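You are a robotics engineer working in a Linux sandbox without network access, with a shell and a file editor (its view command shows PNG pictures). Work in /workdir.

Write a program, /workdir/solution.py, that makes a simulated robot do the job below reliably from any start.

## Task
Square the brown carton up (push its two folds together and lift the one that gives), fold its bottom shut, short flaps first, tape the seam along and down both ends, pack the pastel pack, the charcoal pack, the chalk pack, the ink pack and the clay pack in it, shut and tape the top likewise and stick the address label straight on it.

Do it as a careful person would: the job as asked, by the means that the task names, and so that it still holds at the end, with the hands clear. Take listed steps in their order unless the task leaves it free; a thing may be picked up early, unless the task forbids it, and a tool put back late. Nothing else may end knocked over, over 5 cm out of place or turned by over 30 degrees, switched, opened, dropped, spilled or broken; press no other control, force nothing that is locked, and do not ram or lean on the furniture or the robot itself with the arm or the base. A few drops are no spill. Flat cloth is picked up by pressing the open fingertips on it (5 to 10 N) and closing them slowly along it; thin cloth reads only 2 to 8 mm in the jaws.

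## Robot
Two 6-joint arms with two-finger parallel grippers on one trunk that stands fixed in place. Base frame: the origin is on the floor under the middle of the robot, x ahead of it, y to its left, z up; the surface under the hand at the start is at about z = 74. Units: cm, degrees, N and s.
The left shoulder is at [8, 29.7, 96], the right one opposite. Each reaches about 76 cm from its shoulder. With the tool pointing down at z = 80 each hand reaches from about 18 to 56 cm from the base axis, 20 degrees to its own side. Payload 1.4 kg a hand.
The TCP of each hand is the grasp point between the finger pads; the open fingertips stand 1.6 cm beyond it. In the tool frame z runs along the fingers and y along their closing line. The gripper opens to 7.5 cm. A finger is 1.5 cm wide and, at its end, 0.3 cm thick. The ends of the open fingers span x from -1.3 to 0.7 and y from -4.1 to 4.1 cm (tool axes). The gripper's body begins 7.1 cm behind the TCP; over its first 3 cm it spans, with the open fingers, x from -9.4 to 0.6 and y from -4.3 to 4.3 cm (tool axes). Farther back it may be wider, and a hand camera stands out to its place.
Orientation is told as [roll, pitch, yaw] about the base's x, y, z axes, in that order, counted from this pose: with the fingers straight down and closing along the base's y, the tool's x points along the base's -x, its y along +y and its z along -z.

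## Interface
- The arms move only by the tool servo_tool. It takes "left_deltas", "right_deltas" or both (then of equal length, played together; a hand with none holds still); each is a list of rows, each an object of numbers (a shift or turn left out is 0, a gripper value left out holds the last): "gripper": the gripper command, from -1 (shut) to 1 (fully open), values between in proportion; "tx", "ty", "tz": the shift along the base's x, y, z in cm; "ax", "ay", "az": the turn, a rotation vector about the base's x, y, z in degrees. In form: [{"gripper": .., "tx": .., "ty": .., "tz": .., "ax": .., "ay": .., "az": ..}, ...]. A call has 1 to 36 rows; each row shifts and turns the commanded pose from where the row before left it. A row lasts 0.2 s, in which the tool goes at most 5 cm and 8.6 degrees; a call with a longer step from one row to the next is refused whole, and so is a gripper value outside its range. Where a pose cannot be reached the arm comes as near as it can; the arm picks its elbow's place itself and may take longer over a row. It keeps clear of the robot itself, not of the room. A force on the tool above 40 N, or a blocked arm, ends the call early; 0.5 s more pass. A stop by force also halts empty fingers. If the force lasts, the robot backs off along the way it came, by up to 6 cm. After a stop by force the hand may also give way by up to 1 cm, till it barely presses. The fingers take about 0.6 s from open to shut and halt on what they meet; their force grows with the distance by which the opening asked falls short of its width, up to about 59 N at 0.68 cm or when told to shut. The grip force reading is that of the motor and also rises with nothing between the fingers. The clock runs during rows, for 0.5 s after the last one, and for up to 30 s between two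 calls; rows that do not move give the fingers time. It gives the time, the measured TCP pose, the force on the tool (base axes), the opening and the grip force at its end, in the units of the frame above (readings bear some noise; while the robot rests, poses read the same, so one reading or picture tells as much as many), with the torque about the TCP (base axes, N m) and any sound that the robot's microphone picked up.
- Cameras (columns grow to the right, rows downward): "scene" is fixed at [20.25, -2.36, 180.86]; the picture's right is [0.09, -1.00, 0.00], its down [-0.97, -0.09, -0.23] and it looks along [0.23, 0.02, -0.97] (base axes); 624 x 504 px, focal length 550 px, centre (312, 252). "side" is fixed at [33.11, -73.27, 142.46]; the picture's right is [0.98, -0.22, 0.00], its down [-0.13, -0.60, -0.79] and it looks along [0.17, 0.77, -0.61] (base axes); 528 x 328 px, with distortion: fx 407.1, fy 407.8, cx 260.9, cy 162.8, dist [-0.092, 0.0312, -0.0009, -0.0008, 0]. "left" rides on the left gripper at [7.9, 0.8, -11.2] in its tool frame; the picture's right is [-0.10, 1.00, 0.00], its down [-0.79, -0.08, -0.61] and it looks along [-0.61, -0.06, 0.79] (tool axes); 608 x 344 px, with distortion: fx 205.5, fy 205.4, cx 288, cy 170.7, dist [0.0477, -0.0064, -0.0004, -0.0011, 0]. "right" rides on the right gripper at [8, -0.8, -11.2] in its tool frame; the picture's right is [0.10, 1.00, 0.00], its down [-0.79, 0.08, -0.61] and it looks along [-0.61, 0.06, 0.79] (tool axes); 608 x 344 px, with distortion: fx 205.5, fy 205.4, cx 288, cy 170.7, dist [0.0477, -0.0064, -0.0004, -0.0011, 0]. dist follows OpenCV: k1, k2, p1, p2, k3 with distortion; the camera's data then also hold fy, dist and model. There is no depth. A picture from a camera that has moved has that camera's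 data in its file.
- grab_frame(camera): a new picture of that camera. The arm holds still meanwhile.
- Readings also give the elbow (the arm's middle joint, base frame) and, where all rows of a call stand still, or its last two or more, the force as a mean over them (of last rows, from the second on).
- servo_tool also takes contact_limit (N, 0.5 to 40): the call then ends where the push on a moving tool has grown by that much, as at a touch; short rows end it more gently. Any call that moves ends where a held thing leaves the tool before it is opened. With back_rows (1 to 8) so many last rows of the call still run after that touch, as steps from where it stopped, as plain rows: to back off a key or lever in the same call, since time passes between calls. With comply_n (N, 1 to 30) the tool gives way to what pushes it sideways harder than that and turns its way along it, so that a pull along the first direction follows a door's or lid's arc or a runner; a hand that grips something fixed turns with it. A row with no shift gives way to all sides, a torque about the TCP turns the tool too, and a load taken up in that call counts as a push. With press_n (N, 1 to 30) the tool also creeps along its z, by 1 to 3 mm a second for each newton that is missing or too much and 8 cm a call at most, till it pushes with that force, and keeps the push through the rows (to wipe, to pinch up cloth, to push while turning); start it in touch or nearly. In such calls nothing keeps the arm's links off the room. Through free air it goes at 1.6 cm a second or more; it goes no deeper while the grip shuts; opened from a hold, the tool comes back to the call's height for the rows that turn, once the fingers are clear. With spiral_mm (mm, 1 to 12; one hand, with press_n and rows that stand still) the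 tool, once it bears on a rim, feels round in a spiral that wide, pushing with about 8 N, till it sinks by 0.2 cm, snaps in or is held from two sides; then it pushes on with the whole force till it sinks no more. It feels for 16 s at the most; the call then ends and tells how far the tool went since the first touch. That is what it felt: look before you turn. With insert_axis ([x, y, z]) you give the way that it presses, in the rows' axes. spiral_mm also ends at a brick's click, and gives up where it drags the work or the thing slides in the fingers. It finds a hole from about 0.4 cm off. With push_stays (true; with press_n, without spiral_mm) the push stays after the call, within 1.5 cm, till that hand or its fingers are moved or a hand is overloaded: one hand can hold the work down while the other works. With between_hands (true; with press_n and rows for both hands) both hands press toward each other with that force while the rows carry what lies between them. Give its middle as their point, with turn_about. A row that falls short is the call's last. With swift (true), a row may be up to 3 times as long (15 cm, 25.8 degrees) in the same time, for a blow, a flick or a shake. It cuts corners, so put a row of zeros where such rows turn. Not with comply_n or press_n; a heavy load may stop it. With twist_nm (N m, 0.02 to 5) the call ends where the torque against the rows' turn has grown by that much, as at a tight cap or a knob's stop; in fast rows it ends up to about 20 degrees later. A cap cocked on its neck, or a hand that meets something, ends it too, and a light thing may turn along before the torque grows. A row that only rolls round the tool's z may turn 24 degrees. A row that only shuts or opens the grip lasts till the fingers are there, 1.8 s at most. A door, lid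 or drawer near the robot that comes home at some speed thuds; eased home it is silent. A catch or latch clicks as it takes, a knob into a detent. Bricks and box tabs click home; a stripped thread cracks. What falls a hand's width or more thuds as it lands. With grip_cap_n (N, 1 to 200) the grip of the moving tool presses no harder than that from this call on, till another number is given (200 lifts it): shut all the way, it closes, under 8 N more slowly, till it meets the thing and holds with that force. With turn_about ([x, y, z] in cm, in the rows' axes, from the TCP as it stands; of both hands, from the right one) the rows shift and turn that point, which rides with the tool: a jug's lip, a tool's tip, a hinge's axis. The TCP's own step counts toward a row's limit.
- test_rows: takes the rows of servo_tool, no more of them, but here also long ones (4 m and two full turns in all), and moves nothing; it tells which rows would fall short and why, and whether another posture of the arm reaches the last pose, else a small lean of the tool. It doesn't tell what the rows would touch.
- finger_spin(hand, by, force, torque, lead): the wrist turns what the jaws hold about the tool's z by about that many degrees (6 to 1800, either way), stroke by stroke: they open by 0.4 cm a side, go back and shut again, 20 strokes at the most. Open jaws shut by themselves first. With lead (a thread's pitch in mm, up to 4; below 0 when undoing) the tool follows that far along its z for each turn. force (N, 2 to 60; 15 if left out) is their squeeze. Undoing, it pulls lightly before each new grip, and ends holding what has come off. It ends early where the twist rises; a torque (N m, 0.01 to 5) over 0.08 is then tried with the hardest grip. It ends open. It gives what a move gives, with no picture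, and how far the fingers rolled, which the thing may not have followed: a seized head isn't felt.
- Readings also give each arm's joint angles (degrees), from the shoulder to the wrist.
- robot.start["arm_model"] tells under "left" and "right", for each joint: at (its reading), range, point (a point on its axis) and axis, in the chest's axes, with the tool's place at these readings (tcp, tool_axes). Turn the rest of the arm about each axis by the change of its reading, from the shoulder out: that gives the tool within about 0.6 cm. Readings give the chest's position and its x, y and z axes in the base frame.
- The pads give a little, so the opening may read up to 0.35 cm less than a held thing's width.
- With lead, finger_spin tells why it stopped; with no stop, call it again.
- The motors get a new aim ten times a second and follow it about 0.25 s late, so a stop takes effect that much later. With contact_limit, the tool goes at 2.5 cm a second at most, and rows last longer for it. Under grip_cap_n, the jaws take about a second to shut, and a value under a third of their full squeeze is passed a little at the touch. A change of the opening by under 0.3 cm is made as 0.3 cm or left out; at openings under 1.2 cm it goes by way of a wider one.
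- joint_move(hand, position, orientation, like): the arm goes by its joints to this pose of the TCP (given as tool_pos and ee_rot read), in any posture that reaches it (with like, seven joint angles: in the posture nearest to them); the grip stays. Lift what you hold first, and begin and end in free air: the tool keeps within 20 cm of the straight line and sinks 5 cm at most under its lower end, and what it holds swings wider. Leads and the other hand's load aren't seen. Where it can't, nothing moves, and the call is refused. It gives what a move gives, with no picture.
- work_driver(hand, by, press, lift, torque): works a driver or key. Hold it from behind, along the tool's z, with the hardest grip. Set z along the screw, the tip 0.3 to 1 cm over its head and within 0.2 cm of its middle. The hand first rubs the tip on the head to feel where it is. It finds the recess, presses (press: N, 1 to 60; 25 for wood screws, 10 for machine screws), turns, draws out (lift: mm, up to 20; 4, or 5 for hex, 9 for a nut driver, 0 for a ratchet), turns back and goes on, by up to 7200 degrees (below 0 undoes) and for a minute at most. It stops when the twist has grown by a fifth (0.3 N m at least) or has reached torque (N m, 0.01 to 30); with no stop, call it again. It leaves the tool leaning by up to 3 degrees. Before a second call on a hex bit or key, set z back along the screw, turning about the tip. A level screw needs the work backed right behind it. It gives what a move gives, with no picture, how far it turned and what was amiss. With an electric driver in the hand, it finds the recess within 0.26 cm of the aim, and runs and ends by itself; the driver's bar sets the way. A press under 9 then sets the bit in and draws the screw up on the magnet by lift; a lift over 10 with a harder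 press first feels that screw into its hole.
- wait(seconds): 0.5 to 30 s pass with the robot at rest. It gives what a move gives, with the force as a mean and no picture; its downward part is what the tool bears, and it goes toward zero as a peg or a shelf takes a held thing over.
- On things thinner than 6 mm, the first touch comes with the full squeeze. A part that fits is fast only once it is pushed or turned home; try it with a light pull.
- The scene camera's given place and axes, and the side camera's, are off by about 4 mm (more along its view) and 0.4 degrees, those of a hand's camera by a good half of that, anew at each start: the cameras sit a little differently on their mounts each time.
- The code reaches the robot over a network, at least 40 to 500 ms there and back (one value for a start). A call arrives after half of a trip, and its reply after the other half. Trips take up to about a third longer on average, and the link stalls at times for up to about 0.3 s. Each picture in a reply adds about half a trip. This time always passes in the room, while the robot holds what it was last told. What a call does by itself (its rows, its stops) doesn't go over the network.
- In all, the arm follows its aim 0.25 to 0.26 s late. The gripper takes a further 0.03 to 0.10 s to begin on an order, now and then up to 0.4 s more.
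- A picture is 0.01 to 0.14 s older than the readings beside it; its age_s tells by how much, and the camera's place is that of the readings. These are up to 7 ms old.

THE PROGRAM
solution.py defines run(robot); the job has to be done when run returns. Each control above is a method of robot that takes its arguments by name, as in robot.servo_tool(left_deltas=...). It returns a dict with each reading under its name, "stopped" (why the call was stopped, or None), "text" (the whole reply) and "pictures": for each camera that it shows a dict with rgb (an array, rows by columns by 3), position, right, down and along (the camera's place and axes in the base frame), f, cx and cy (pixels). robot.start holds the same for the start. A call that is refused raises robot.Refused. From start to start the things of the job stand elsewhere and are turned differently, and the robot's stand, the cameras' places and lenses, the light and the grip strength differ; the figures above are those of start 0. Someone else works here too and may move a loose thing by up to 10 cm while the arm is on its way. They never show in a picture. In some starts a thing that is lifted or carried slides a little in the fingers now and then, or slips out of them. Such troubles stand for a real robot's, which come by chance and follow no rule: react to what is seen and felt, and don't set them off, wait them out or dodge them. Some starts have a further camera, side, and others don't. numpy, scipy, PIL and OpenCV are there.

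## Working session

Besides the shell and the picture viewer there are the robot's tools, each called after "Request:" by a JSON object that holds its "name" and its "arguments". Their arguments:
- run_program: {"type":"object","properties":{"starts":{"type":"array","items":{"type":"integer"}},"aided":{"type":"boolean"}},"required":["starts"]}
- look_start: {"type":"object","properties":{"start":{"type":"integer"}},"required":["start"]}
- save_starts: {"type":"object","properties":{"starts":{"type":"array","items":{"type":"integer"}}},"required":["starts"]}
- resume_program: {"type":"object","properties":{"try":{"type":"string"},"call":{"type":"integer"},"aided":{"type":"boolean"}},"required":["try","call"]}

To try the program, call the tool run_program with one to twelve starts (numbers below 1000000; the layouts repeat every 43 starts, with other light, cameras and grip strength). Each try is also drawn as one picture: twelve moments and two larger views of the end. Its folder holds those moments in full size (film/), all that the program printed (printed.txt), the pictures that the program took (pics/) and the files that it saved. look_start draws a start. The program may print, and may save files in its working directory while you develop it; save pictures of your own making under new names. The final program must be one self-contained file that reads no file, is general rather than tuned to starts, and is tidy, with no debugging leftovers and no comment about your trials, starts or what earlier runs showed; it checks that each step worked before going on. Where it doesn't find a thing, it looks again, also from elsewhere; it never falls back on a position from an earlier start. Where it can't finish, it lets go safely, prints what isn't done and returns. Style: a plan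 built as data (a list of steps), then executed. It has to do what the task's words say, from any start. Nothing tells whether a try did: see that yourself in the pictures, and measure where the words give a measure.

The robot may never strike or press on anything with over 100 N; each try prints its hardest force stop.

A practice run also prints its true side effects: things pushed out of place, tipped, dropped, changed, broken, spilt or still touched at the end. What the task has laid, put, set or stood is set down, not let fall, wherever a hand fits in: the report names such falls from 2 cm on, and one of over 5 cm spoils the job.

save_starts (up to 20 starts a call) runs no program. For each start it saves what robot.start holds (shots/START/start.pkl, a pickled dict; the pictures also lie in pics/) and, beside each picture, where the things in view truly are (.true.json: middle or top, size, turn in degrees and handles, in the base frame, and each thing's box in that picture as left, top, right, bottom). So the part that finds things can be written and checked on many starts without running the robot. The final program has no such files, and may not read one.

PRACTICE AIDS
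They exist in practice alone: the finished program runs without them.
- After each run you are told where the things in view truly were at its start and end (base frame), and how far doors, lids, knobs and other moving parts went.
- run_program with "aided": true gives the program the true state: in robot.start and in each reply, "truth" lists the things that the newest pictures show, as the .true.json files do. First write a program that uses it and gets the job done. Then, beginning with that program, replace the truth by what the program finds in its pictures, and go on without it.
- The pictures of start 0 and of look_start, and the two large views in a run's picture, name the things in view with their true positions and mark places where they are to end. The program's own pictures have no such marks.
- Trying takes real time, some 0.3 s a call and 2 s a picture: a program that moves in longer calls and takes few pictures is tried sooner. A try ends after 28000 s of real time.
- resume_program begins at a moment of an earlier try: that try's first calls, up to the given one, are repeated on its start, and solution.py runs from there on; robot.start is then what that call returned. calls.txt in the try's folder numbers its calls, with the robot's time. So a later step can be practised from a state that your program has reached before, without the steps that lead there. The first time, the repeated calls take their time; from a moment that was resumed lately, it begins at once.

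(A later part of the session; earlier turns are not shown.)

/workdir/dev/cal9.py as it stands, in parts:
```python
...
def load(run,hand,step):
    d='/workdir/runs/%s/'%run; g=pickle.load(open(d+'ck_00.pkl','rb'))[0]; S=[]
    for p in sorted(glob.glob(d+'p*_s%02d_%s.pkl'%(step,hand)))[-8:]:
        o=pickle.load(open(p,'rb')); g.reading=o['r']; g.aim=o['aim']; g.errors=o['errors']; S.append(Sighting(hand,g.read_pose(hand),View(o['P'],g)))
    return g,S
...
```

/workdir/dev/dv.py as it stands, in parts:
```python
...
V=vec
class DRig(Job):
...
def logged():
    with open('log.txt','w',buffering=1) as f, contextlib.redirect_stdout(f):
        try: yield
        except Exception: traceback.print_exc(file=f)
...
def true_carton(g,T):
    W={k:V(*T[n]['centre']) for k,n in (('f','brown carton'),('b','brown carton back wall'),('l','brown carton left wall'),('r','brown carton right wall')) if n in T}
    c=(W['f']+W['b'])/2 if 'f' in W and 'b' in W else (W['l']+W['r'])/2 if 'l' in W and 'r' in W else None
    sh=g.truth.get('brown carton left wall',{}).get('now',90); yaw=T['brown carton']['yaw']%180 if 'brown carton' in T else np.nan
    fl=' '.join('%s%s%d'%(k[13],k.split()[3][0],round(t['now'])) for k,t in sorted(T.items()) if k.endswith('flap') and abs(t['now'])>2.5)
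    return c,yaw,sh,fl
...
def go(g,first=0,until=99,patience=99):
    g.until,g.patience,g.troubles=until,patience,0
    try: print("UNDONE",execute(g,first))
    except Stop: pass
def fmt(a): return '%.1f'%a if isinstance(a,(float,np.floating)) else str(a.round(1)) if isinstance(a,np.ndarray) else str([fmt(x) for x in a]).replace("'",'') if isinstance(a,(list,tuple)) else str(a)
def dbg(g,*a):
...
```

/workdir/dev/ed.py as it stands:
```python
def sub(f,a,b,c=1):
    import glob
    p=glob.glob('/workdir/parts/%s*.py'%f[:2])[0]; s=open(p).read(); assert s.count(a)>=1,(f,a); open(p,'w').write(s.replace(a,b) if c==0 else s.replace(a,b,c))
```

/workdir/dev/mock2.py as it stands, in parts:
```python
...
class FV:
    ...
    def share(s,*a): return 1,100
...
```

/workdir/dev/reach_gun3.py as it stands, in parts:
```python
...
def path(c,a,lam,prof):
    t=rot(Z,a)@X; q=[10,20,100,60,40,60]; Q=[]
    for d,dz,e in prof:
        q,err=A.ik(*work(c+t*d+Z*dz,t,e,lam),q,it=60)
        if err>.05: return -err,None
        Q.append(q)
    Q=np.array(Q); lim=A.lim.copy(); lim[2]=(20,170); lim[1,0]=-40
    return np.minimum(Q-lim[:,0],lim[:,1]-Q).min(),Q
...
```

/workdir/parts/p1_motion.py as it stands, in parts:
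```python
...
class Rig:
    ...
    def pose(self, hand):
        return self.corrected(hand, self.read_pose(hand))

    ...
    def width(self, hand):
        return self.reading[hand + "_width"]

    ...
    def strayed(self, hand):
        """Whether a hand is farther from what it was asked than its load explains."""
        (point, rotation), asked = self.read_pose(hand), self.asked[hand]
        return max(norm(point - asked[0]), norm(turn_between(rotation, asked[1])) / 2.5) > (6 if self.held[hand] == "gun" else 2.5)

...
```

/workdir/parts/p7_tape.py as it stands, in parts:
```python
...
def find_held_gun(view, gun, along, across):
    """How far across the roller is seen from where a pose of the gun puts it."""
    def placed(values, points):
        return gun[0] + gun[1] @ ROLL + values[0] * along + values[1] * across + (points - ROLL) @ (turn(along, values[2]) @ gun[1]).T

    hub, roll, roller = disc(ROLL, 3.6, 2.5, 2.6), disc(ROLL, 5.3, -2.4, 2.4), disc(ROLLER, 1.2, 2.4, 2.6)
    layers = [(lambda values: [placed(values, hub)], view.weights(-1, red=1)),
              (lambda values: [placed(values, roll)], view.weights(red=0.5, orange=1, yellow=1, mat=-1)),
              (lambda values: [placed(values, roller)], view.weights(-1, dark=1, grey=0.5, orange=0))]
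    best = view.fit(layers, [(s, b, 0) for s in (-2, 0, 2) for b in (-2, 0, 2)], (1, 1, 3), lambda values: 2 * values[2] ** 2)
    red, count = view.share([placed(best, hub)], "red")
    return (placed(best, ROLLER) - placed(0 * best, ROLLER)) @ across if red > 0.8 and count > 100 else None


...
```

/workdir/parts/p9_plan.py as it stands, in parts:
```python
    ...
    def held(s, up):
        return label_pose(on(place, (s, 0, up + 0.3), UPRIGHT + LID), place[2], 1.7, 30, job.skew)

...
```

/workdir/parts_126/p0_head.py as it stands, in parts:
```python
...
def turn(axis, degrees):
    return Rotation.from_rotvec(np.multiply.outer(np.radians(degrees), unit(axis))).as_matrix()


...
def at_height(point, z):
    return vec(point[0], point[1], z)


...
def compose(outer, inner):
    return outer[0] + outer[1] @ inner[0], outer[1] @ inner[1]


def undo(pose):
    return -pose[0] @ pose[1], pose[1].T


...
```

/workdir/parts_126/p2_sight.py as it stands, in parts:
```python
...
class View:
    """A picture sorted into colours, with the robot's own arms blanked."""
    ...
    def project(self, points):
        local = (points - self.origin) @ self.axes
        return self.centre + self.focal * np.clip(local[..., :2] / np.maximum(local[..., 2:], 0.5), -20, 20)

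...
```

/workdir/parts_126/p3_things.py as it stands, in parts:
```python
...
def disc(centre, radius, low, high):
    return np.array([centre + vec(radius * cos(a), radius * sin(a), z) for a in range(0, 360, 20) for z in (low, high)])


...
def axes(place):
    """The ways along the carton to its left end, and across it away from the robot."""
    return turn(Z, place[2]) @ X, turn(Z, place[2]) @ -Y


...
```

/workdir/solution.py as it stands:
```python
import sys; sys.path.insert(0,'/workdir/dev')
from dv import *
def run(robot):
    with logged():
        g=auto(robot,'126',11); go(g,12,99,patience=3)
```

```bash
cd /workdir; cut -c1-190 runs/133_start2/log.txt | head -120
```

```text
===== 12 tape the bottom
[244 t416] seek carton [ 40.8   1.3 153.   89.6] err [-0.7 -0.5 -1. ] shear 87 bb53 fb54 lb100 rb100
[245 t416] seek gun [ 25.6 -46.3  55.5] err [-0.3 -0.5  1.5]
[247 t423] seek gun [ 23.6 -46.1  52.9] err [-2.3 -0.3 -1.1]
[252 t430] gun taken 2.2 | c [41.6  1.8 86.6] yaw 154 shear 87 bb53 fb54 lb100 rb100
[254 t432] lifted | handle [ 1.8 -0.8 -0.3] centre-handle [9.4 1.7 0.4]
[255 t432] seek carton [ 40.8   1.3 153.   89.4] err [-0.7 -0.5 -1. ] shear 87 bb53 fb54 lb100 rb100
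[257 t436] seek carton [ 40.7   1.3 152.4  87.9] err [-0.9 -0.5 -1.6] shear 87 bb53 fb54 lb100 rb100
[262 t442] seam [ 0.5  0.2 -0.2] | c [41.6  1.8 86.6] yaw 154 shear 87 bb65 fb59 lb100 rb100
[264 t444] seam [ 0.5  0.4 -0.4] | c [41.6  1.8 86.6] yaw 154 shear 87 bb79 fb72 lb100 rb100
[266 t445] seam [ 0.6  0.2 -0.5] | c [41.6  1.8 86.6] yaw 154 shear 87 bb91 fb88 lb100 rb100
[268 t447] seam [ 0.6  0.3 -0.2] | c [41.6  1.8 86.6] yaw 154 shear 87 bb91 fb88 lb100 rb100
[270 t448] seam [ 0.5 -0.2 -0. ] | c [41.6  1.8 86.6] yaw 154 shear 87 bb91 fb91 lb100 rb100
[272 t450] seam [ 0.3 -0.2 -0.1] | c [41.6  1.8 86.6] yaw 154 shear 87 bb91 fb91 lb100 rb100
[273 t450] lid 0.0 623 
[274 t450] seek carton [ 40.8   1.3 153.   88.3] err [-0.7 -0.6 -1. ] shear 87 bb91 fb91 lb100 rb100
[276 t459] sight None -0.7 
[277 t459] sight None -0.7 
TROUBLE [277] Failed tape:261 > tape_up_first_end:196
Could not tape the bottom: the gun is not seen in the hand
===== 12 tape the bottom
[291 t488] seek carton [ 40.4  -0.  147.4  89.2] err [-0.7 -0.7 -0.6] shear 87 bb50 fb53 rb100
   route left [291] clearance [ 4.4  4.7  4.7  4.8  4.8  4.8  4.8  4.7  4.1  2.  -0.5]
[294 t498] seek carton [ 40.4   0.1 147.1  89.3] err [-0.7 -0.6 -0.9] shear 87 bb50 fb53 lb100 rb100
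[300 t505] seek carton [ 40.5  -0.1 156.   89.1] err [-0.7 -0.6 -1. ] shear 87 bb50 fb53 lb100 rb100
[300 t505] steer 42 True 10 [ 40.5   0.  155. ] [ 40.5   0.  155. ] [ 40.5  -0.1 156. ] 
[302 t508] seek carton [ 40.5  -0.1 156.   89.5] err [-0.7 -0.6 -1. ] shear 87 bb50 fb53 lb100 rb100
[303 t508] seek gun None 
[306 t516] seek gun [ 25.6 -46.3  55.4] err [-0.5 -0.5  0.4]
[308 t521] seek gun [ 24.  -46.2  54.6] err [-2.1 -0.4 -0.4]
[313 t527] gun taken 2.2 | c [41.2  0.5 86.6] yaw 157 shear 87 bb50 fb53 rb100
[315 t530] lifted | handle [ 1.7 -0.9 -0.2] centre-handle [9.3 1.9 0.5]
[316 t530] seek carton [ 40.5  -0.1 156.   89.3] err [-0.7 -0.6 -1. ] shear 87 bb50 fb53 rb100
[318 t534] seek carton [ 40.4  -0.2 155.7  88.1] err [-0.8 -0.6 -1.3] shear 87 bb50 fb53 lb100 rb100
[323 t539] seam [ 0.4  0.2 -0.2] | c [41.2  0.5 86.6] yaw 157 shear 87 bb64 fb60 lb100 rb100
[325 t541] seam [ 0.5  0.3 -0.3] | c [41.2  0.5 86.6] yaw 157 shear 87 bb77 fb71 lb100 rb100
[327 t543] seam [ 0.6  0.2 -0.4] | c [41.2  0.5 86.6] yaw 157 shear 87 bb91 fb87 lb100 rb100
[329 t544] seam [ 0.7  0.3 -0.2] | c [41.2  0.5 86.6] yaw 157 shear 87 bb91 fb88 lb100 rb100
[331 t546] seam [ 0.5 -0.2 -0. ] | c [41.2  0.4 86.6] yaw 157 shear 87 bb91 fb90 lb100 rb100
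[333 t547] seam [ 0.3 -0.2 -0. ] | c [41.2  0.5 86.6] yaw 157 shear 87 bb91 fb91 lb100 rb100
[334 t547] lid 0.0 621 
[335 t547] seek carton [ 40.5  -0.2 156.2  88.5] err [-0.7 -0.7 -0.8] shear 87 bb91 fb91 lb100 rb100
[337 t556] sight None -0.7 
[338 t556] sight None -0.7 
TROUBLE [338] Failed tape:261 > tape_up_first_end:196
Could not tape the bottom: the gun is not seen in the hand
===== 12 tape the bottom
[352 t586] seek carton [ 40.4  -1.3 152.4  90.4] err [-0.6 -0.6  0.4] shear 87 bb50 fb53 rb100
[353 t586] seek gun [ 26.2 -46.7  59.7] err [-0.4 -0.6  0.7]
[355 t590] seek gun [ 24.7 -46.4  59. ] err [-1.9 -0.3  0. ]
[362 t598] gun taken 2.2 | c [41.  -0.7 86.6] yaw 152 shear 87 bb50 fb53 rb100
[364 t600] lifted | handle [ 1.7 -1.  -0.1] centre-handle [9.3 1.7 0.5]
[365 t600] seek carton [ 40.4  -1.3 152.3  90.2] err [-0.6 -0.6  0.3] shear 87 bb50 fb53 rb100
[367 t604] seek carton [ 40.2  -1.3 152.1  88.9] err [-0.8 -0.6  0.1] shear 87 bb50 fb53 lb100 rb100
[371 t609] seam [ 0.6  0.1 -0.1] | c [41.  -0.7 86.6] yaw 152 shear 87 bb62 fb60 lb100 rb100
[373 t611] seam [ 0.6  0.2 -0.5] | c [41.  -0.7 86.6] yaw 152 shear 87 bb79 fb76 lb100 rb100
[375 t612] seam [ 0.6  0.1 -0.4] | c [41.  -0.7 86.6] yaw 152 shear 87 bb91 fb88 lb100 rb100
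[377 t614] seam [ 0.7  0.1 -0.2] | c [41.  -0.7 86.6] yaw 152 shear 87 bb91 fb89 lb100 rb100
[379 t616] seam [ 0.6 -0.2 -0. ] | c [41.1 -0.6 86.6] yaw 152 shear 87 bb91 fb91 lb100 rb100
[381 t617] seam [ 0.4 -0.3 -0.1] | c [41.2 -0.6 86.6] yaw 152 shear 87 bb91 fb91 lb100 rb100
[382 t617] lid 0.0 608 
[383 t617] seek carton [ 40.3  -1.3 152.6  89.1] err [-0.8 -0.7  0.6] shear 87 bb91 fb91 lb100 rb100
[384 t626] STRAYED right [-0.3  0.2 -7.2] [-4.6 11.2  0.6] 
[387 t630] sight None -0.7 
[388 t630] sight None -0.7 
TROUBLE [388] Failed tape:261 > tape_up_first_end:196
Could not tape the bottom: the gun is not seen in the hand
===== 29 put the gun back
[402 t659] seek gun [ 26.5 -46.6  61. ] err [-0.3 -0.5  1. ]
[404 t665] seek gun [ 25.9 -46.5  60.5] err [-0.9 -0.4  0.5]
[410 t673] gun taken 2.2 | c [40.7 -0.1 86.6] yaw 155 shear 87 bb54 fb54 rb100
[412 t675] lifted | handle [ 0.6 -0.7  0. ] centre-handle [ 9.4  1.7 -0.1]
[419 t688] seek gun [ 25.3 -35.1   2.4] err [-0.5 -0.4 -0.6]
CHECKPOINT 29 call 419 t 688.0
UNDONE ['tape the bottom', "check the bottom's tape", 'turn it over', 'pack the pastel pack', 'pack the charcoal pack', 'pack the chalk pack', 'pack the ink pack', 'pack the clay pack', "fol
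```

```bash
cd /workdir/dev; export OMP_NUM_THREADS=1; ls ../runs/133_start2/*scene.pkl | head -12; python3 gunfit.py 133_start2 'p0(07|08|2[0-3])_'
```

```text
../runs/133_start2/p001_s12_scene.pkl
../runs/133_start2/p002_s12_scene.pkl
../runs/133_start2/p004_s12_scene.pkl
../runs/133_start2/p005_s12_scene.pkl
../runs/133_start2/p006_s12_scene.pkl
../runs/133_start2/p007_s12_scene.pkl
../runs/133_start2/p008_s12_scene.pkl
../runs/133_start2/p009_s12_scene.pkl
../runs/133_start2/p010_s12_scene.pkl
../runs/133_start2/p011_s12_scene.pkl
../runs/133_start2/p012_s12_scene.pkl
../runs/133_start2/p013_s12_scene.pkl
2/p007_s12_scene.pkl read -27.4 true -25.7 | [-0.9  0.8  0. ] -26.6 | [-0.9  0.8 -1.6] -26.5 | [-0.9  0.8 -2.7] -26.6 | [  0.96 666.  ] 0.1s
2/p008_s12_scene.pkl read -0.3 true -1.3 | [ 1.3 -0.6  0. ] -0.9 | [ 1.3 -0.7  2.4] -1.5 | [ 1.3 -0.5  2.3] -1.2 | [  0. 137.] 0.1s
2/p020_s12_scene.pkl read -26.2 true -24.5 | [-1.   0.4 -0. ] -25.7 | [-1.   0.6 -2.3] -25.6 | [-0.8  0.4  0. ] -25.7 | [  0.93 680.  ] 0.1s
2/p021_s12_scene.pkl read -0.4 true -2.1 | [ 1.3 -0.9 -0. ] -1.3 | [ 1.3 -0.8  1.7] -1.6 | [ 1.3 -0.8  1.9] -1.6 | [  0. 129.] 0.1s
2/p022_s12_scene.pkl read -0.4 true -2.1 | [ 1.4 -0.9  0. ] -1.3 | [ 1.3 -0.7  2.5] -1.7 | [ 1.3 -1.   1.8] -1.8 | [  0. 128.] 0.1s
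2/p023_s12_scene.pkl read -38.1 true -23.2 | [ 0. -2.  0.] -40.1 | [ 5.9 -3.2  0. ] -41.3 | [ 5.8 -2.3 -0.1] -40.4 | [0. 0.] 0.1s
```

View /workdir/v/m.png

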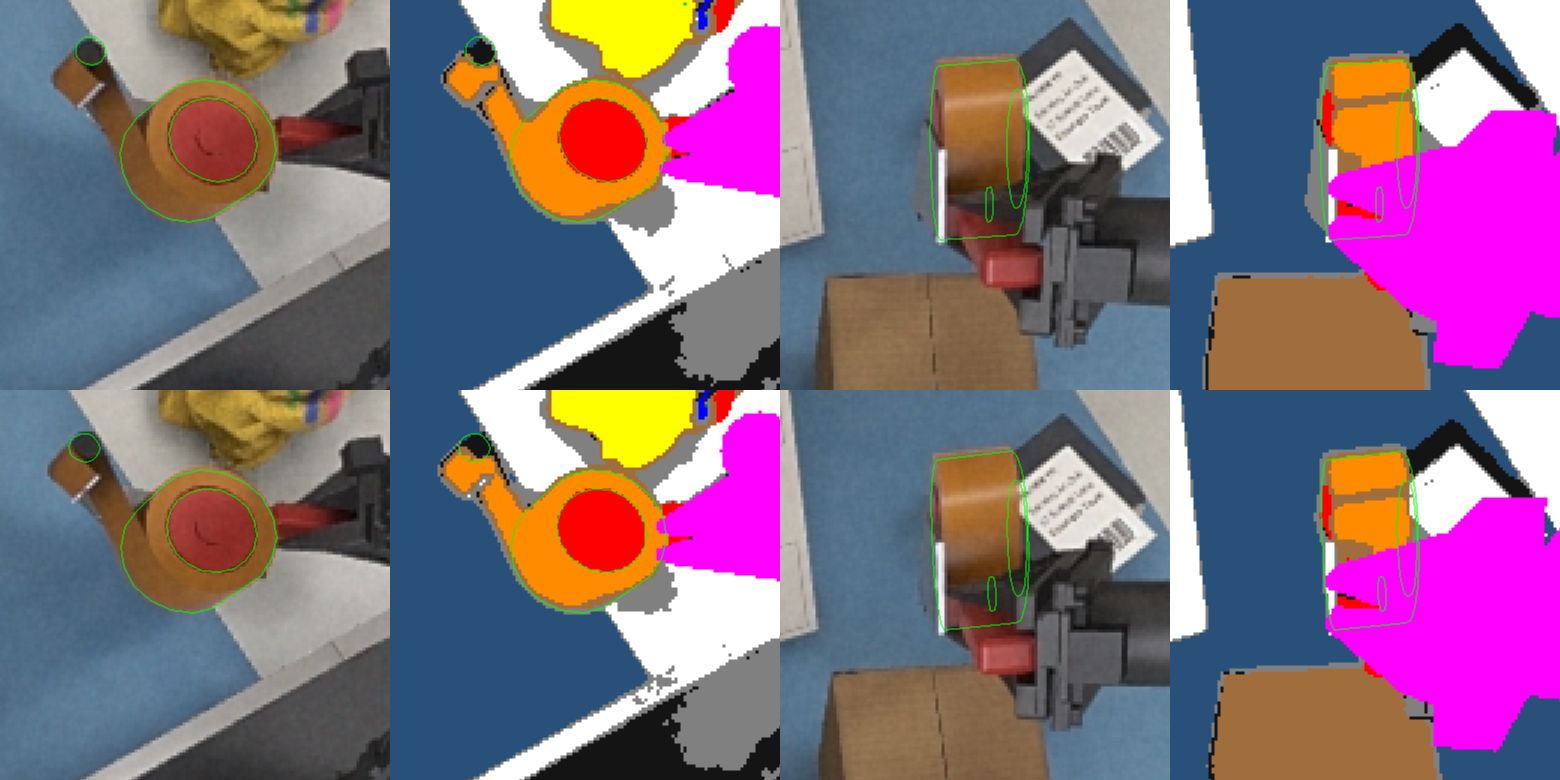

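```bash
cd /workdir/dev; export OMP_NUM_THREADS=1; cat > e.py <<'EOF'
from ed import sub
sub('p7','''    hub, roll, roller = disc(ROLL, 3.6, 2.5, 2.6), disc(ROLL, 5.3, -2.4, 2.4), disc(ROLLER, 1.2, 2.4, 2.6)
''','''    face = 2.5 * np.sign((view.origin - gun[0]) @ gun[1][:, 2])
    hub, roll, roller = disc(ROLL, 3.6, face, face), disc(ROLL, 5.3, -2.4, 2.4), disc(ROLLER, 1.2, face, face)
''')
sub('p7','''    red, count = view.share([placed(best, hub)], "red")
    return (placed(best, ROLLER) - placed(0 * best, ROLLER)) @ across if red > 0.8 and count > 100 else None''',
'''    share, count = view.share([placed(best, roll)], "red", "orange", "yellow")
    dbg(view, best, share, count)
    return (placed(best, ROLLER) - placed(0 * best, ROLLER)) @ across if share > 0.6 and count > 250 else None''')
sub('p1','''(6 if self.held[hand] == "gun" else 2.5)''','''(11 if self.held[hand] == "gun" else 2.5)''')
EOF
python3 e.py; cat > gunfit2.py <<'EOF'
from dv import *
import dv
class Fake(Rig):
    def __init__(s,o): s.reading=o['r']; s.errors=o['errors']
got=[]; dv.dbg=lambda g,*a: got.append(a)
ims=[]
for run in sys.argv[1:]:
  last=None
  for f in sorted(glob.glob('/workdir/runs/%s/p*_s[12][24]_scene.pkl'%run)):
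    o=pickle.load(open(f,'rb')); g=Fake(o); place=o['places']['carton']; along,across=axes(place)
    T={t['name']:t for t in o['truth'] or []}; G=T.get('red tape gun'); c,yaw,_,_=true_carton(type('G',(),{'truth':T}),T); tb=np.nan
    if c is not None and yaw==yaw: last=c,yaw
    gun=compose(g.pose('right'),undo(REVERSED)); read=(gun[0]+gun[1]@ROLLER-at_height(place,0))
    if not 1.7<g.width('right')<2.7 or abs(read@across)>5: continue
    view=View(o['P'],g)
    if G and last:
        c,yaw=last; B=axes((0,0,yaw))[1]; H=V(*G['handles'][0])-c; d=V(*G['centre'])-V(*G['handles'][0]); tb=H@B+2.5*d@B
    r=dv.find_held_gun(view,gun,along,across); v,share,count=got[-1]
    print(f[14:34],'s %.0f read %.1f true-read %.1f seen'%(read@along,read@across,tb-read@across),fmt(r),fmt(v),'%.2f %d'%(share,count))
    P=gun[0]+gun[1]@ROLL+v[0]*along+v[1]*across+(disc(ROLL,5.3,-2.4,2.4)-ROLL)@(turn(along,v[2])@gun[1]).T
    c=view.project(P.mean(0)).astype(int); im=cv2.resize(view.rgb[:,:,::-1].copy(),None,fx=2,fy=2,interpolation=cv2.INTER_NEAREST)
    cv2.polylines(im,[cv2.convexHull((view.project(P)*2+.5).astype(np.int32))],True,(0,255,0),1); ims.append(cv2.getRectSubPix(im,(240,240),(float(c[0]*2),float(c[1]*2+30))))
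ims=ims[:18]; ims+=[ims[0]*0]*(-len(ims)%6); cv2.imwrite('/workdir/v/m.png',np.vstack([np.hstack(ims[i:i+6]) for i in range(0,len(ims),6)]))
EOF
python3 gunfit2.py 133_start2 129_start16 | head -40
```

```text
133_start2/p008_s12_ s -16 read -0.3 true-read -1.0 seen -1.1 [ 0.9 -0.5  2.9] 0.64 1289
133_start2/p009_s12_ s -16 read -0.3 true-read -1.0 seen -1.2 [ 0.9 -0.5  3. ] 0.64 1285
133_start2/p021_s12_ s -16 read -0.4 true-read -1.7 seen -1.9 [ 0.8 -0.8  5. ] 0.63 1124
133_start2/p022_s12_ s -16 read -0.4 true-read -1.7 seen -1.9 [ 0.8 -0.8  5.3] 0.65 1117
133_start2/p030_s12_ s -17 read 1.0 true-read -1.7 seen -2.0 [ 1.6 -1.   5. ] 0.62 1266
133_start2/p031_s12_ s -17 read 1.0 true-read -1.7 seen None [ 1.6 -0.9  4.5] 0.60 1302
```

```bash
cd /workdir/dev; export OMP_NUM_THREADS=1; cat > e.py <<'EOF'
from ed import sub
sub('p7','share > 0.6 and count > 250','share > 0.4 and count > 250')
EOF
python3 e.py; sed -i 's#p\*_s\[12\]\[24\]_scene#p*_scene#' gunfit2.py; python3 gunfit2.py 129_start16 | head -40
```

```text
129_start16/p013_g0_ s -15 read 0.3 true-read -0.3 seen -0.4 [ 0.4 -0.2  1.3] 0.61 3068
129_start16/p015_g1_ s -16 read 1.4 true-read -0.3 seen -0.4 [ 0.6 -0.1  1.6] 0.68 1680
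129_start16/p017_g2_ s -16 read 1.3 true-read -0.5 seen None [-3.2  1.2  0. ] 0.15 641
129_start16/p019_g3_ s -16 read 1.3 true-read -0.7 seen None [-1.8  6.2 -0. ] 0.26 2154
129_start16/p021_g4_ s -9 read 1.8 true-read -0.4 seen -0.3 [ 0.5 -0.3  0. ] 0.70 965
129_start16/p023_g5_ s -4 read 1.3 true-read -0.3 seen -0.4 [ 0.4 -0.3  0.9] 0.64 1536
129_start16/p025_h0_ s 0 read 1.2 true-read -0.4 seen -0.5 [ 0.4 -0.2  1.7] 0.69 3514
129_start16/p026_h1_ s 7 read 0.9 true-read 0.1 seen -0.3 [ 0.4 -0.1  1.2] 0.76 4715
129_start16/p027_h2_ s 10 read 1.0 true-read 0.2 seen -0.3 [ 0.4 -0.1  1. ] 0.74 4738
```

Request:
{"name": "resume_program", "arguments": {"try": "126_start2", "call": 243, "aided": true}}

```text
start 2: the program ran to its end; ended at 1427 s after 702 calls; force stops 0; side effects: none; picture: runs/134_start2/film.png
truly, at the start (base frame, cm): brown carton middle [35.4, 7.2, 74.2], turned -86.0 degrees; pastel pack middle [27.0, 27.7, 75.2], turned -130.0 degrees; brown carton inside top [30.9, 7.0, 81.8], turned -86.0 degrees; charcoal pack middle [26.5, 37.1, 75.1], turned -88.0 degrees; chalk pack middle [54.3, 11.7, 75.4], turned -12.0 degrees; ink pack middle [40.9, 32.5, 76.0], turned 134.0 degrees; clay pack middle [53.9, 24.5, 75.2], turned 114.0 degrees; address label middle [60.7, -26.3, 81.5], turned -79.0 degrees; brown carton back bottom flap middle [27.4, -8.3, 75.1], turned to 0.0 degrees (shut 90.0, open 0.0); brown carton back wall middle [36.3, -7.7, 75.1], turned to 178.0 degrees (shut 90.0, open 0.0); brown carton front bottom flap middle [26.5, 6.7, 74.2], turned to 0.0 degrees (shut 90.0, open 0.0); brown carton right wall middle [36.5, -11.2, 74.4], turned to 2.0 degrees (shut 90.0, open 0.0); brown carton left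 bottom flap middle [26.7, 10.2, 74.8], turned to 0.0 degrees (shut 90.0, open 0.0); brown carton left wall middle [35.1, 10.8, 74.8], turned to 2.0 degrees (shut 90.0, open 0.0); brown carton back top flap middle [45.2, -7.2, 75.1], turned to 0.0 degrees (shut 90.0, open 0.0); brown carton left top flap middle [43.6, 11.3, 74.8], turned to 0.0 degrees (shut 90.0, open 0.0)
truly, at the end (base frame, cm): brown carton middle [33.3, 1.4, 79.2], turned 78.0 degrees; chalk pack middle [39.1, 0.7, 78.4], turned -102.0 degrees; ink pack middle [46.0, -1.2, 79.1], turned -14.0 degrees; clay pack middle [37.0, 1.0, 80.9], turned 78.0 degrees; address label middle [38.4, -0.3, 84.5], turned -12.0 degrees; brown carton front top flap middle [37.0, 0.6, 84.3], turned to 90.5 degrees (shut 90.0, open 0.0); brown carton right top flap middle [42.6, 7.3, 83.3], turned to 99.6 degrees (shut 90.0, open 0.0); red tape gun middle [35.3, -32.8, 76.9], turned 2.0 degrees; brown carton left top flap middle [39.2, -7.1, 83.2], turned to 100.2 degrees (shut 90.0, open 0.0); brown carton front bottom flap middle [37.0, 0.6, 74.2], turned to 90.0 degrees (shut 90.0, open 0.0); brown carton right wall middle [43.2, 11.1, 79.2], turned to 87.4 degrees (shut 90.0, open 0.0); brown carton back top flap middle [44.7, -0.4, 84.3], turned to 90.4 degrees (shut 90.0, open 0.0); yellow t-shirt middle [43.1, -52.8, 77.2], its own corners (two of the hem, then the upper outer ends) [[43.9, -64.4, 74.2], [46.4, -50.5, 74.1], [38.4, -51.8, 74.1], [45.9, -56.8, 76.3]], the middle of its top edge [42.1, -60.8, 77.8], 20% lying open; brown carton right bottom flap middle [42.6, 7.3, 74.5], turned to 89.7 degrees (shut 90.0, open 0.0); brown carton left wall middle [38.6, -10.8, 79.2], turned to 87.4 degrees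 (shut 90.0, open 0.0); brown carton left bottom flap middle [39.2, -7.1, 74.5], turned to 89.7 degrees (shut 90.0, open 0.0)
truly, parts that move: brown carton back bottom flap turns from 90 (shut) to 0 (open) degrees: 0 at the start, 0 to 90.6 on the way, 90 at the end; brown carton back wall turns from 90 (shut) to 0 (open) degrees: 178 at the start, 92.5 to 178 on the way, 92.6 at the end; brown carton front bottom flap turns from 90 (shut) to 0 (open) degrees: 0 at the start, 0 to 90.6 on the way, 90 at the end; brown carton right wall turns from 90 (shut) to 0 (open) degrees: 2 at the start, 2 to 87.5 on the way, 87.4 at the end; brown carton left bottom flap turns from 90 (shut) to 0 (open) degrees: 0 at the start, 0 to 99.9 on the way, 89.7 at the end; brown carton left wall turns from 90 (shut) to 0 (open) degrees: 2 at the start, 2 to 87.5 on the way, 87.4 at the end; brown carton back top flap turns from 90 (shut) to 0 (open) degrees: 0 at the start, -6.1 to 90.6 on the way, 90.4 at the end; brown carton left top flap turns from 90 (shut) to 0 (open) degrees: 0 at the start, -1.3 to 169 on the way, 100.2 at the end
```

```bash
cd /workdir; grep -E "=====|TROUBLE|Could|sight|STRAY|!!|stowed|berth|tape |left \[|right \[|label|UNDONE" runs/134_start2/log.txt | cut -c1-170
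```

```text
===== 12 tape the bottom
[275 t458] sight -1.0 -0.7 
[312 t495] sight -1.2 -1.0 
[315 t499] sight -1.2 -1.1 
[318 t501] sight -0.9 -1.1 
   route left [318] clearance [ 2.7  3.4  3.9  4.6  4.8  4.7  4.8  4.6  2.5  0.6 -1.3]
===== 13 check the bottom's tape
   route right [375] clearance [ 1.7  4.3  4.2  4.1  3.6  3.4  3.4  3.6  3.5  0.9 -1.3]
[398 t615] left [54. 53. 52. 54. 56.  6.  2.  3.  4.] 
[400 t618] right [45. 51. 58. 65. 68. 12.  9.  8.  7.] 
[401 t618] tape [61.1 62.1 58.8 62.  59.2 60.7 61.5 58.5 60.2 57.9] 
===== 14 turn it over
[419 t651] left [ 8. 10.  9.  9.  9.  7.  7.  5.  5.] 
===== 15 pack the pastel pack
   route left [435] clearance [2.6 4.1 4.6 4.6 4.6 4.4 4.3 4.  3.2 2.  0.7]
[444 t689] stowed pastel 0.5 [-3.   2.3  5.5] | s 0.5 b 3.3 z [74.8, 78.2] yaw 0 tilt 10
[451 t698] berth pastel [0.3 2.8] | s 0.6 b 2.6 z [74.8, 77.2] yaw 1 tilt 0
===== 16 pack the charcoal pack
   route left [461] clearance [4.2 4.4 4.6 4.7 4.8 4.8 4.8 4.7 3.3 1.7 0.7]
[482 t749] stowed charcoal 1.0 [-0.8  0.1  2.8] | s 0.1 b -3.4 z [74.7, 78.9] yaw 1 tilt 11
[489 t757] berth charcoal [ 0.2 -3.2] | s 0.0 b -3.4 z [74.7, 76.9] yaw 4 tilt 0
===== 17 pack the chalk pack
[510 t791] stowed chalk 0.6 [-1.9  5.   6.5] | s 0.2 b -3.4 z [77.8, 81.1] yaw -90 tilt 4
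[517 t799] berth chalk [ 0.4 -3.7] | s 0.3 b -3.3 z [76.9, 80.0] yaw -90 tilt 2
===== 18 pack the ink pack
[539 t835] stowed ink 1.2 [-2.  -1.8 10.8] | s -0.2 b 4.5 z [78.7, 83.6] yaw 0 tilt 12
[546 t843] berth ink [-0.2  4.8] | s -0.2 b 4.7 z [77.1, 81.1] yaw -1 tilt 0
===== 19 pack the clay pack
[570 t879] stowed clay -0.4 [ 3.7  0.4 12.3] | s 0.2 b -3.9 z [79.6, 82.3] yaw -90 tilt 3
[577 t886] berth clay [-0.1 -2.1] | s -0.0 b -3.9 z [79.6, 82.3] yaw 89 tilt 2
===== 20 fold the top's right short flap
===== 21 fold the top's left short flap
   route right [600] clearance [0.2 1.8 4.  4.5 4.7 4.8 4.8 4.7 4.8 3.8 1.8]
===== 22 fold the top's far long flap
   route left [626] clearance [-0.   1.7  3.5  4.3  4.3  4.3  4.4  4.4  4.1  3.3  2.4]
===== 23 fold the top's near long flap
   route left [683] clearance [ 0.8  2.6  4.3  4.7  4.8  4.8  4.8  4.7  4.4  1.7 -1.6]
===== 24 tape the top
   route left [723] clearance [-1.1  0.7  2.7  4.7  4.7  4.8  4.8  4.8  4.8  4.2  3.6]
[743 t1133] sight -1.5 -0.7 
[776 t1168] sight -1.1 -1.5 
[779 t1171] sight -0.9 -1.3 
[782 t1174] sight -1.2 -1.2 
   route left [782] clearance [ 1.6  2.5  3.1  4.   4.4  4.7  4.8  4.6  2.8  0.5 -1.2]
===== 25 check the top's tape
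   route left [834] clearance [ 4.8  4.8  4.7  4.5  4.5  4.5  4.6  4.7  2.7  0.8 -0.1]
[858 t1283] left [49. 47. 44. 48. 46. 47. 47. 45. 47.] 
[860 t1286] right [59. 61. 60. 48. 41. 34. 33. 37. 49.] 
[861 t1286] tape [63.4 59.9 58.6 57.5 58.1 55.  54.1 50.2 46.8 43.7] 
===== 26 take the label
[863 t1286] seek label [ 60.1 -26.7  12. ] err [-0.6 -0.4  1. ]
[865 t1294] seek label [ 60.  -26.8  12.2] err [-0.7 -0.5  1.2]
[871 t1304] label taken 0 0.0 | s -26.0 b 16.2 z [84.2, 91.2] yaw -68 tilt 41
===== 27 lay the label on
[880 t1315] label down [37.7 -0.7 78.6] [37.6  0.1 79.5] | s -0.8 b -2.4 z [84.4, 86.7] yaw 0 tilt 2
===== 28 press the label down
[892 t1336] label seen [37.8 -0.9 77.5] [40.4 -0.5 79.6 91.3] | s -1.0 b -2.4 z [84.4, 84.6] yaw 0 tilt 0
[928 t1398] label seen [37.8 -0.8 77.3] [40.4 -0.5 79.6 91.4] | s -1.0 b -2.4 z [84.4, 84.5] yaw 0 tilt 0
===== 29 put the gun back
UNDONE []
```

View /workdir/runs/134_start2/film.png

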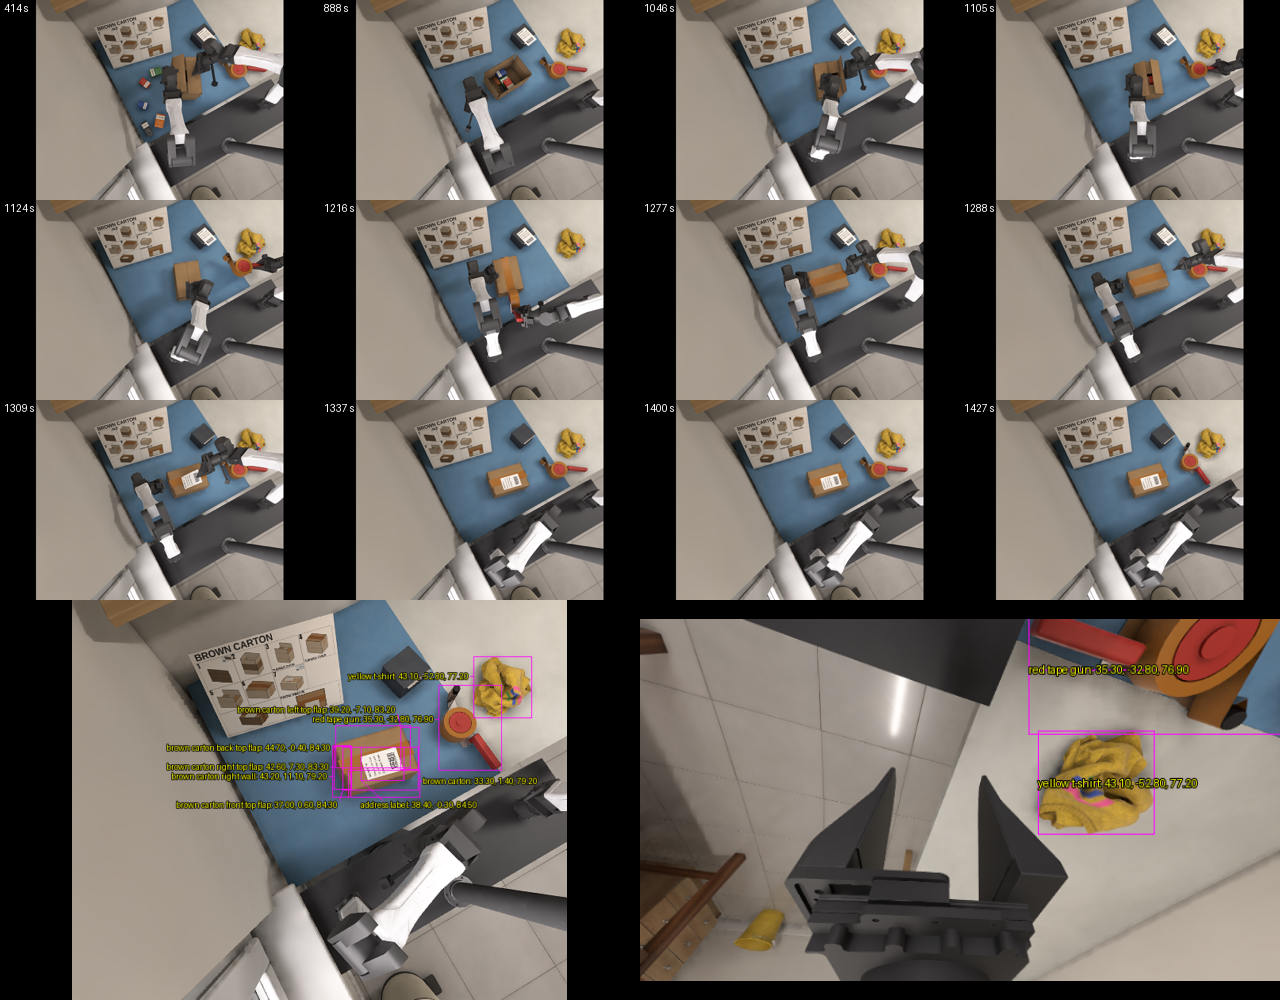

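```bash
cd /workdir; cat dev/build.py; python3 dev/build.py; python3 -c "import ast;ast.parse(open('solution.py').read())"; wc solution.py; cp -r parts parts_134
```

```text
import glob,re,sys,ast
src=''.join(open(f).read() for f in sorted(glob.glob('/workdir/parts/p*.py')))
src=''.join(l for l in src.splitlines(True) if not l.lstrip().startswith('dbg('))
assert 'dbg' not in src; ast.parse(src)
out=sys.argv[1] if len(sys.argv)>1 else '/workdir/solution.py'
open(out,'w').write(src); print(out,len(src.splitlines()),'lines')
/workdir/solution.py 2289 lines
  2289  14556 112942 solution.py
```

Request:
{"name": "run_program", "arguments": {"starts": [16]}}

```text
start 16: the program ran to its end; ended at 1389 s after 770 calls; force stops 0; side effects: none; picture: runs/135_start16/film.png
truly, at the start (base frame, cm): brown carton middle [50.5, 5.5, 74.2], turned -90.0 degrees; pastel pack middle [38.3, 22.4, 75.2], turned 107.0 degrees; brown carton inside top [46.0, 5.5, 81.8], turned -90.0 degrees; charcoal pack middle [44.0, 35.0, 75.1], turned -93.0 degrees; chalk pack middle [48.6, 22.9, 75.4], turned -11.0 degrees; ink pack middle [53.8, 36.6, 76.0], turned -18.0 degrees; clay pack middle [74.2, 21.0, 75.2], turned -14.0 degrees; address label middle [74.5, -21.0, 81.5], turned -90.0 degrees; brown carton back bottom flap middle [41.6, -9.5, 75.1], turned to 0.0 degrees (shut 90.0, open 0.0); brown carton front bottom flap middle [41.6, 5.5, 74.2], turned to 0.0 degrees (shut 90.0, open 0.0); brown carton right bottom flap middle [42.0, -13.0, 74.4], turned to -0.0 degrees (shut 90.0, open 0.0); brown carton left bottom flap middle [42.0, 9.0, 74.8], turned to 0.0 degrees (shut 90.0, open 0.0); brown carton back wall middle [50.5, -9.5, 75.1],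 turned to 178.0 degrees (shut 90.0, open 0.0); brown carton right wall middle [50.5, -13.0, 74.4], turned to 2.0 degrees (shut 90.0, open 0.0); brown carton left wall middle [50.5, 9.0, 74.8], turned to 2.0 degrees (shut 90.0, open 0.0); brown carton left top flap middle [59.0, 9.0, 74.8], turned to 0.0 degrees (shut 90.0, open 0.0)
truly, at the end (base frame, cm): brown carton middle [34.9, 1.0, 79.2], turned 79.0 degrees; address label middle [39.9, -0.1, 84.5], turned -13.0 degrees; brown carton front top flap middle [38.6, 0.3, 84.3], turned to 90.4 degrees (shut 90.0, open 0.0); brown carton right top flap middle [43.8, 6.6, 83.8], turned to 91.1 degrees (shut 90.0, open 0.0); brown carton left top flap middle [41.0, -7.9, 83.7], turned to 93.3 degrees (shut 90.0, open 0.0); brown carton front bottom flap middle [38.6, 0.3, 74.2], turned to 90.0 degrees (shut 90.0, open 0.0); brown carton right wall middle [44.6, 10.3, 79.2], turned to 91.2 degrees (shut 90.0, open 0.0); brown carton back top flap middle [46.2, -1.5, 84.3], turned to 90.3 degrees (shut 90.0, open 0.0); brown carton right bottom flap middle [43.8, 6.6, 74.5], turned to 89.7 degrees (shut 90.0, open 0.0); brown carton left wall middle [40.2, -11.6, 79.2], turned to 91.2 degrees (shut 90.0, open 0.0); brown carton back bottom flap middle [46.2, -1.5, 74.2], turned to 90.0 degrees (shut 90.0, open 0.0)
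truly, parts that move: brown carton back bottom flap turns from 90 (shut) to 0 (open) degrees: 0 at the start, -1.9 to 90.7 on the way, 90 at the end; brown carton front bottom flap turns from 90 (shut) to 0 (open) degrees: 0 at the start, -13.5 to 90.5 on the way, 90 at the end; brown carton right bottom flap turns from 90 (shut) to 0 (open) degrees: -0 at the start, -0.2 to 157.5 on the way, 89.7 at the end; brown carton left bottom flap turns from 90 (shut) to 0 (open) degrees: 0 at the start, 0 to 167.2 on the way, 89.7 at the end; brown carton back wall turns from 90 (shut) to 0 (open) degrees: 178 at the start, 45 to 178 on the way, 88.8 at the end; brown carton right wall turns from 90 (shut) to 0 (open) degrees: 2 at the start, 2 to 96.5 on the way, 91.2 at the end; brown carton left wall turns from 90 (shut) to 0 (open) degrees: 2 at the start, 2 to 135 on the way, 91.2 at the end; brown carton left top flap turns from 90 (shut) to 0 (open) degrees: 0 at the start, -2.1 to 159.1 on the way, 93.3 at the end
The carton is packed, taped and labelled.
```

```bash
cd /workdir; cp solution.py sol_135.py; ls runs/135_start16 runs/135_start16/film; cat runs/135_start16/printed.txt; ls runs | awk -F_ '$1>=110{print $2}' | sort | uniq -c | tr '\n' ' '; cat > solution.py <<'EOF'
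import sys; sys.path.insert(0,'/workdir/dev')
from dv import *
def run(robot):
    with logged():
        g=DRig(robot); go(g,0,patience=4)
EOF
cp solution.py dev/whole.py
```

```text
runs/135_start16:
calls.txt
film
film.png
pics
printed.txt
solution.py

runs/135_start16/film:
00_0s.png
01_579s.png
02_757s.png
03_880s.png
04_1054s.png
05_1091s.png
06_1193s.png
07_1238s.png
08_1270s.png
09_1299s.png
10_1361s.png
11_1389s.png
The carton is packed, taped and labelled.
      2 start1       8 start10       2 start11       3 start13       5 start16       9 start2       4 start22       5 start3       4 start30       3 start37       1 start4       1 start48       1 start53       1 start64       1 start69       5 start7       1 start78       1 start79       3 start8 
```

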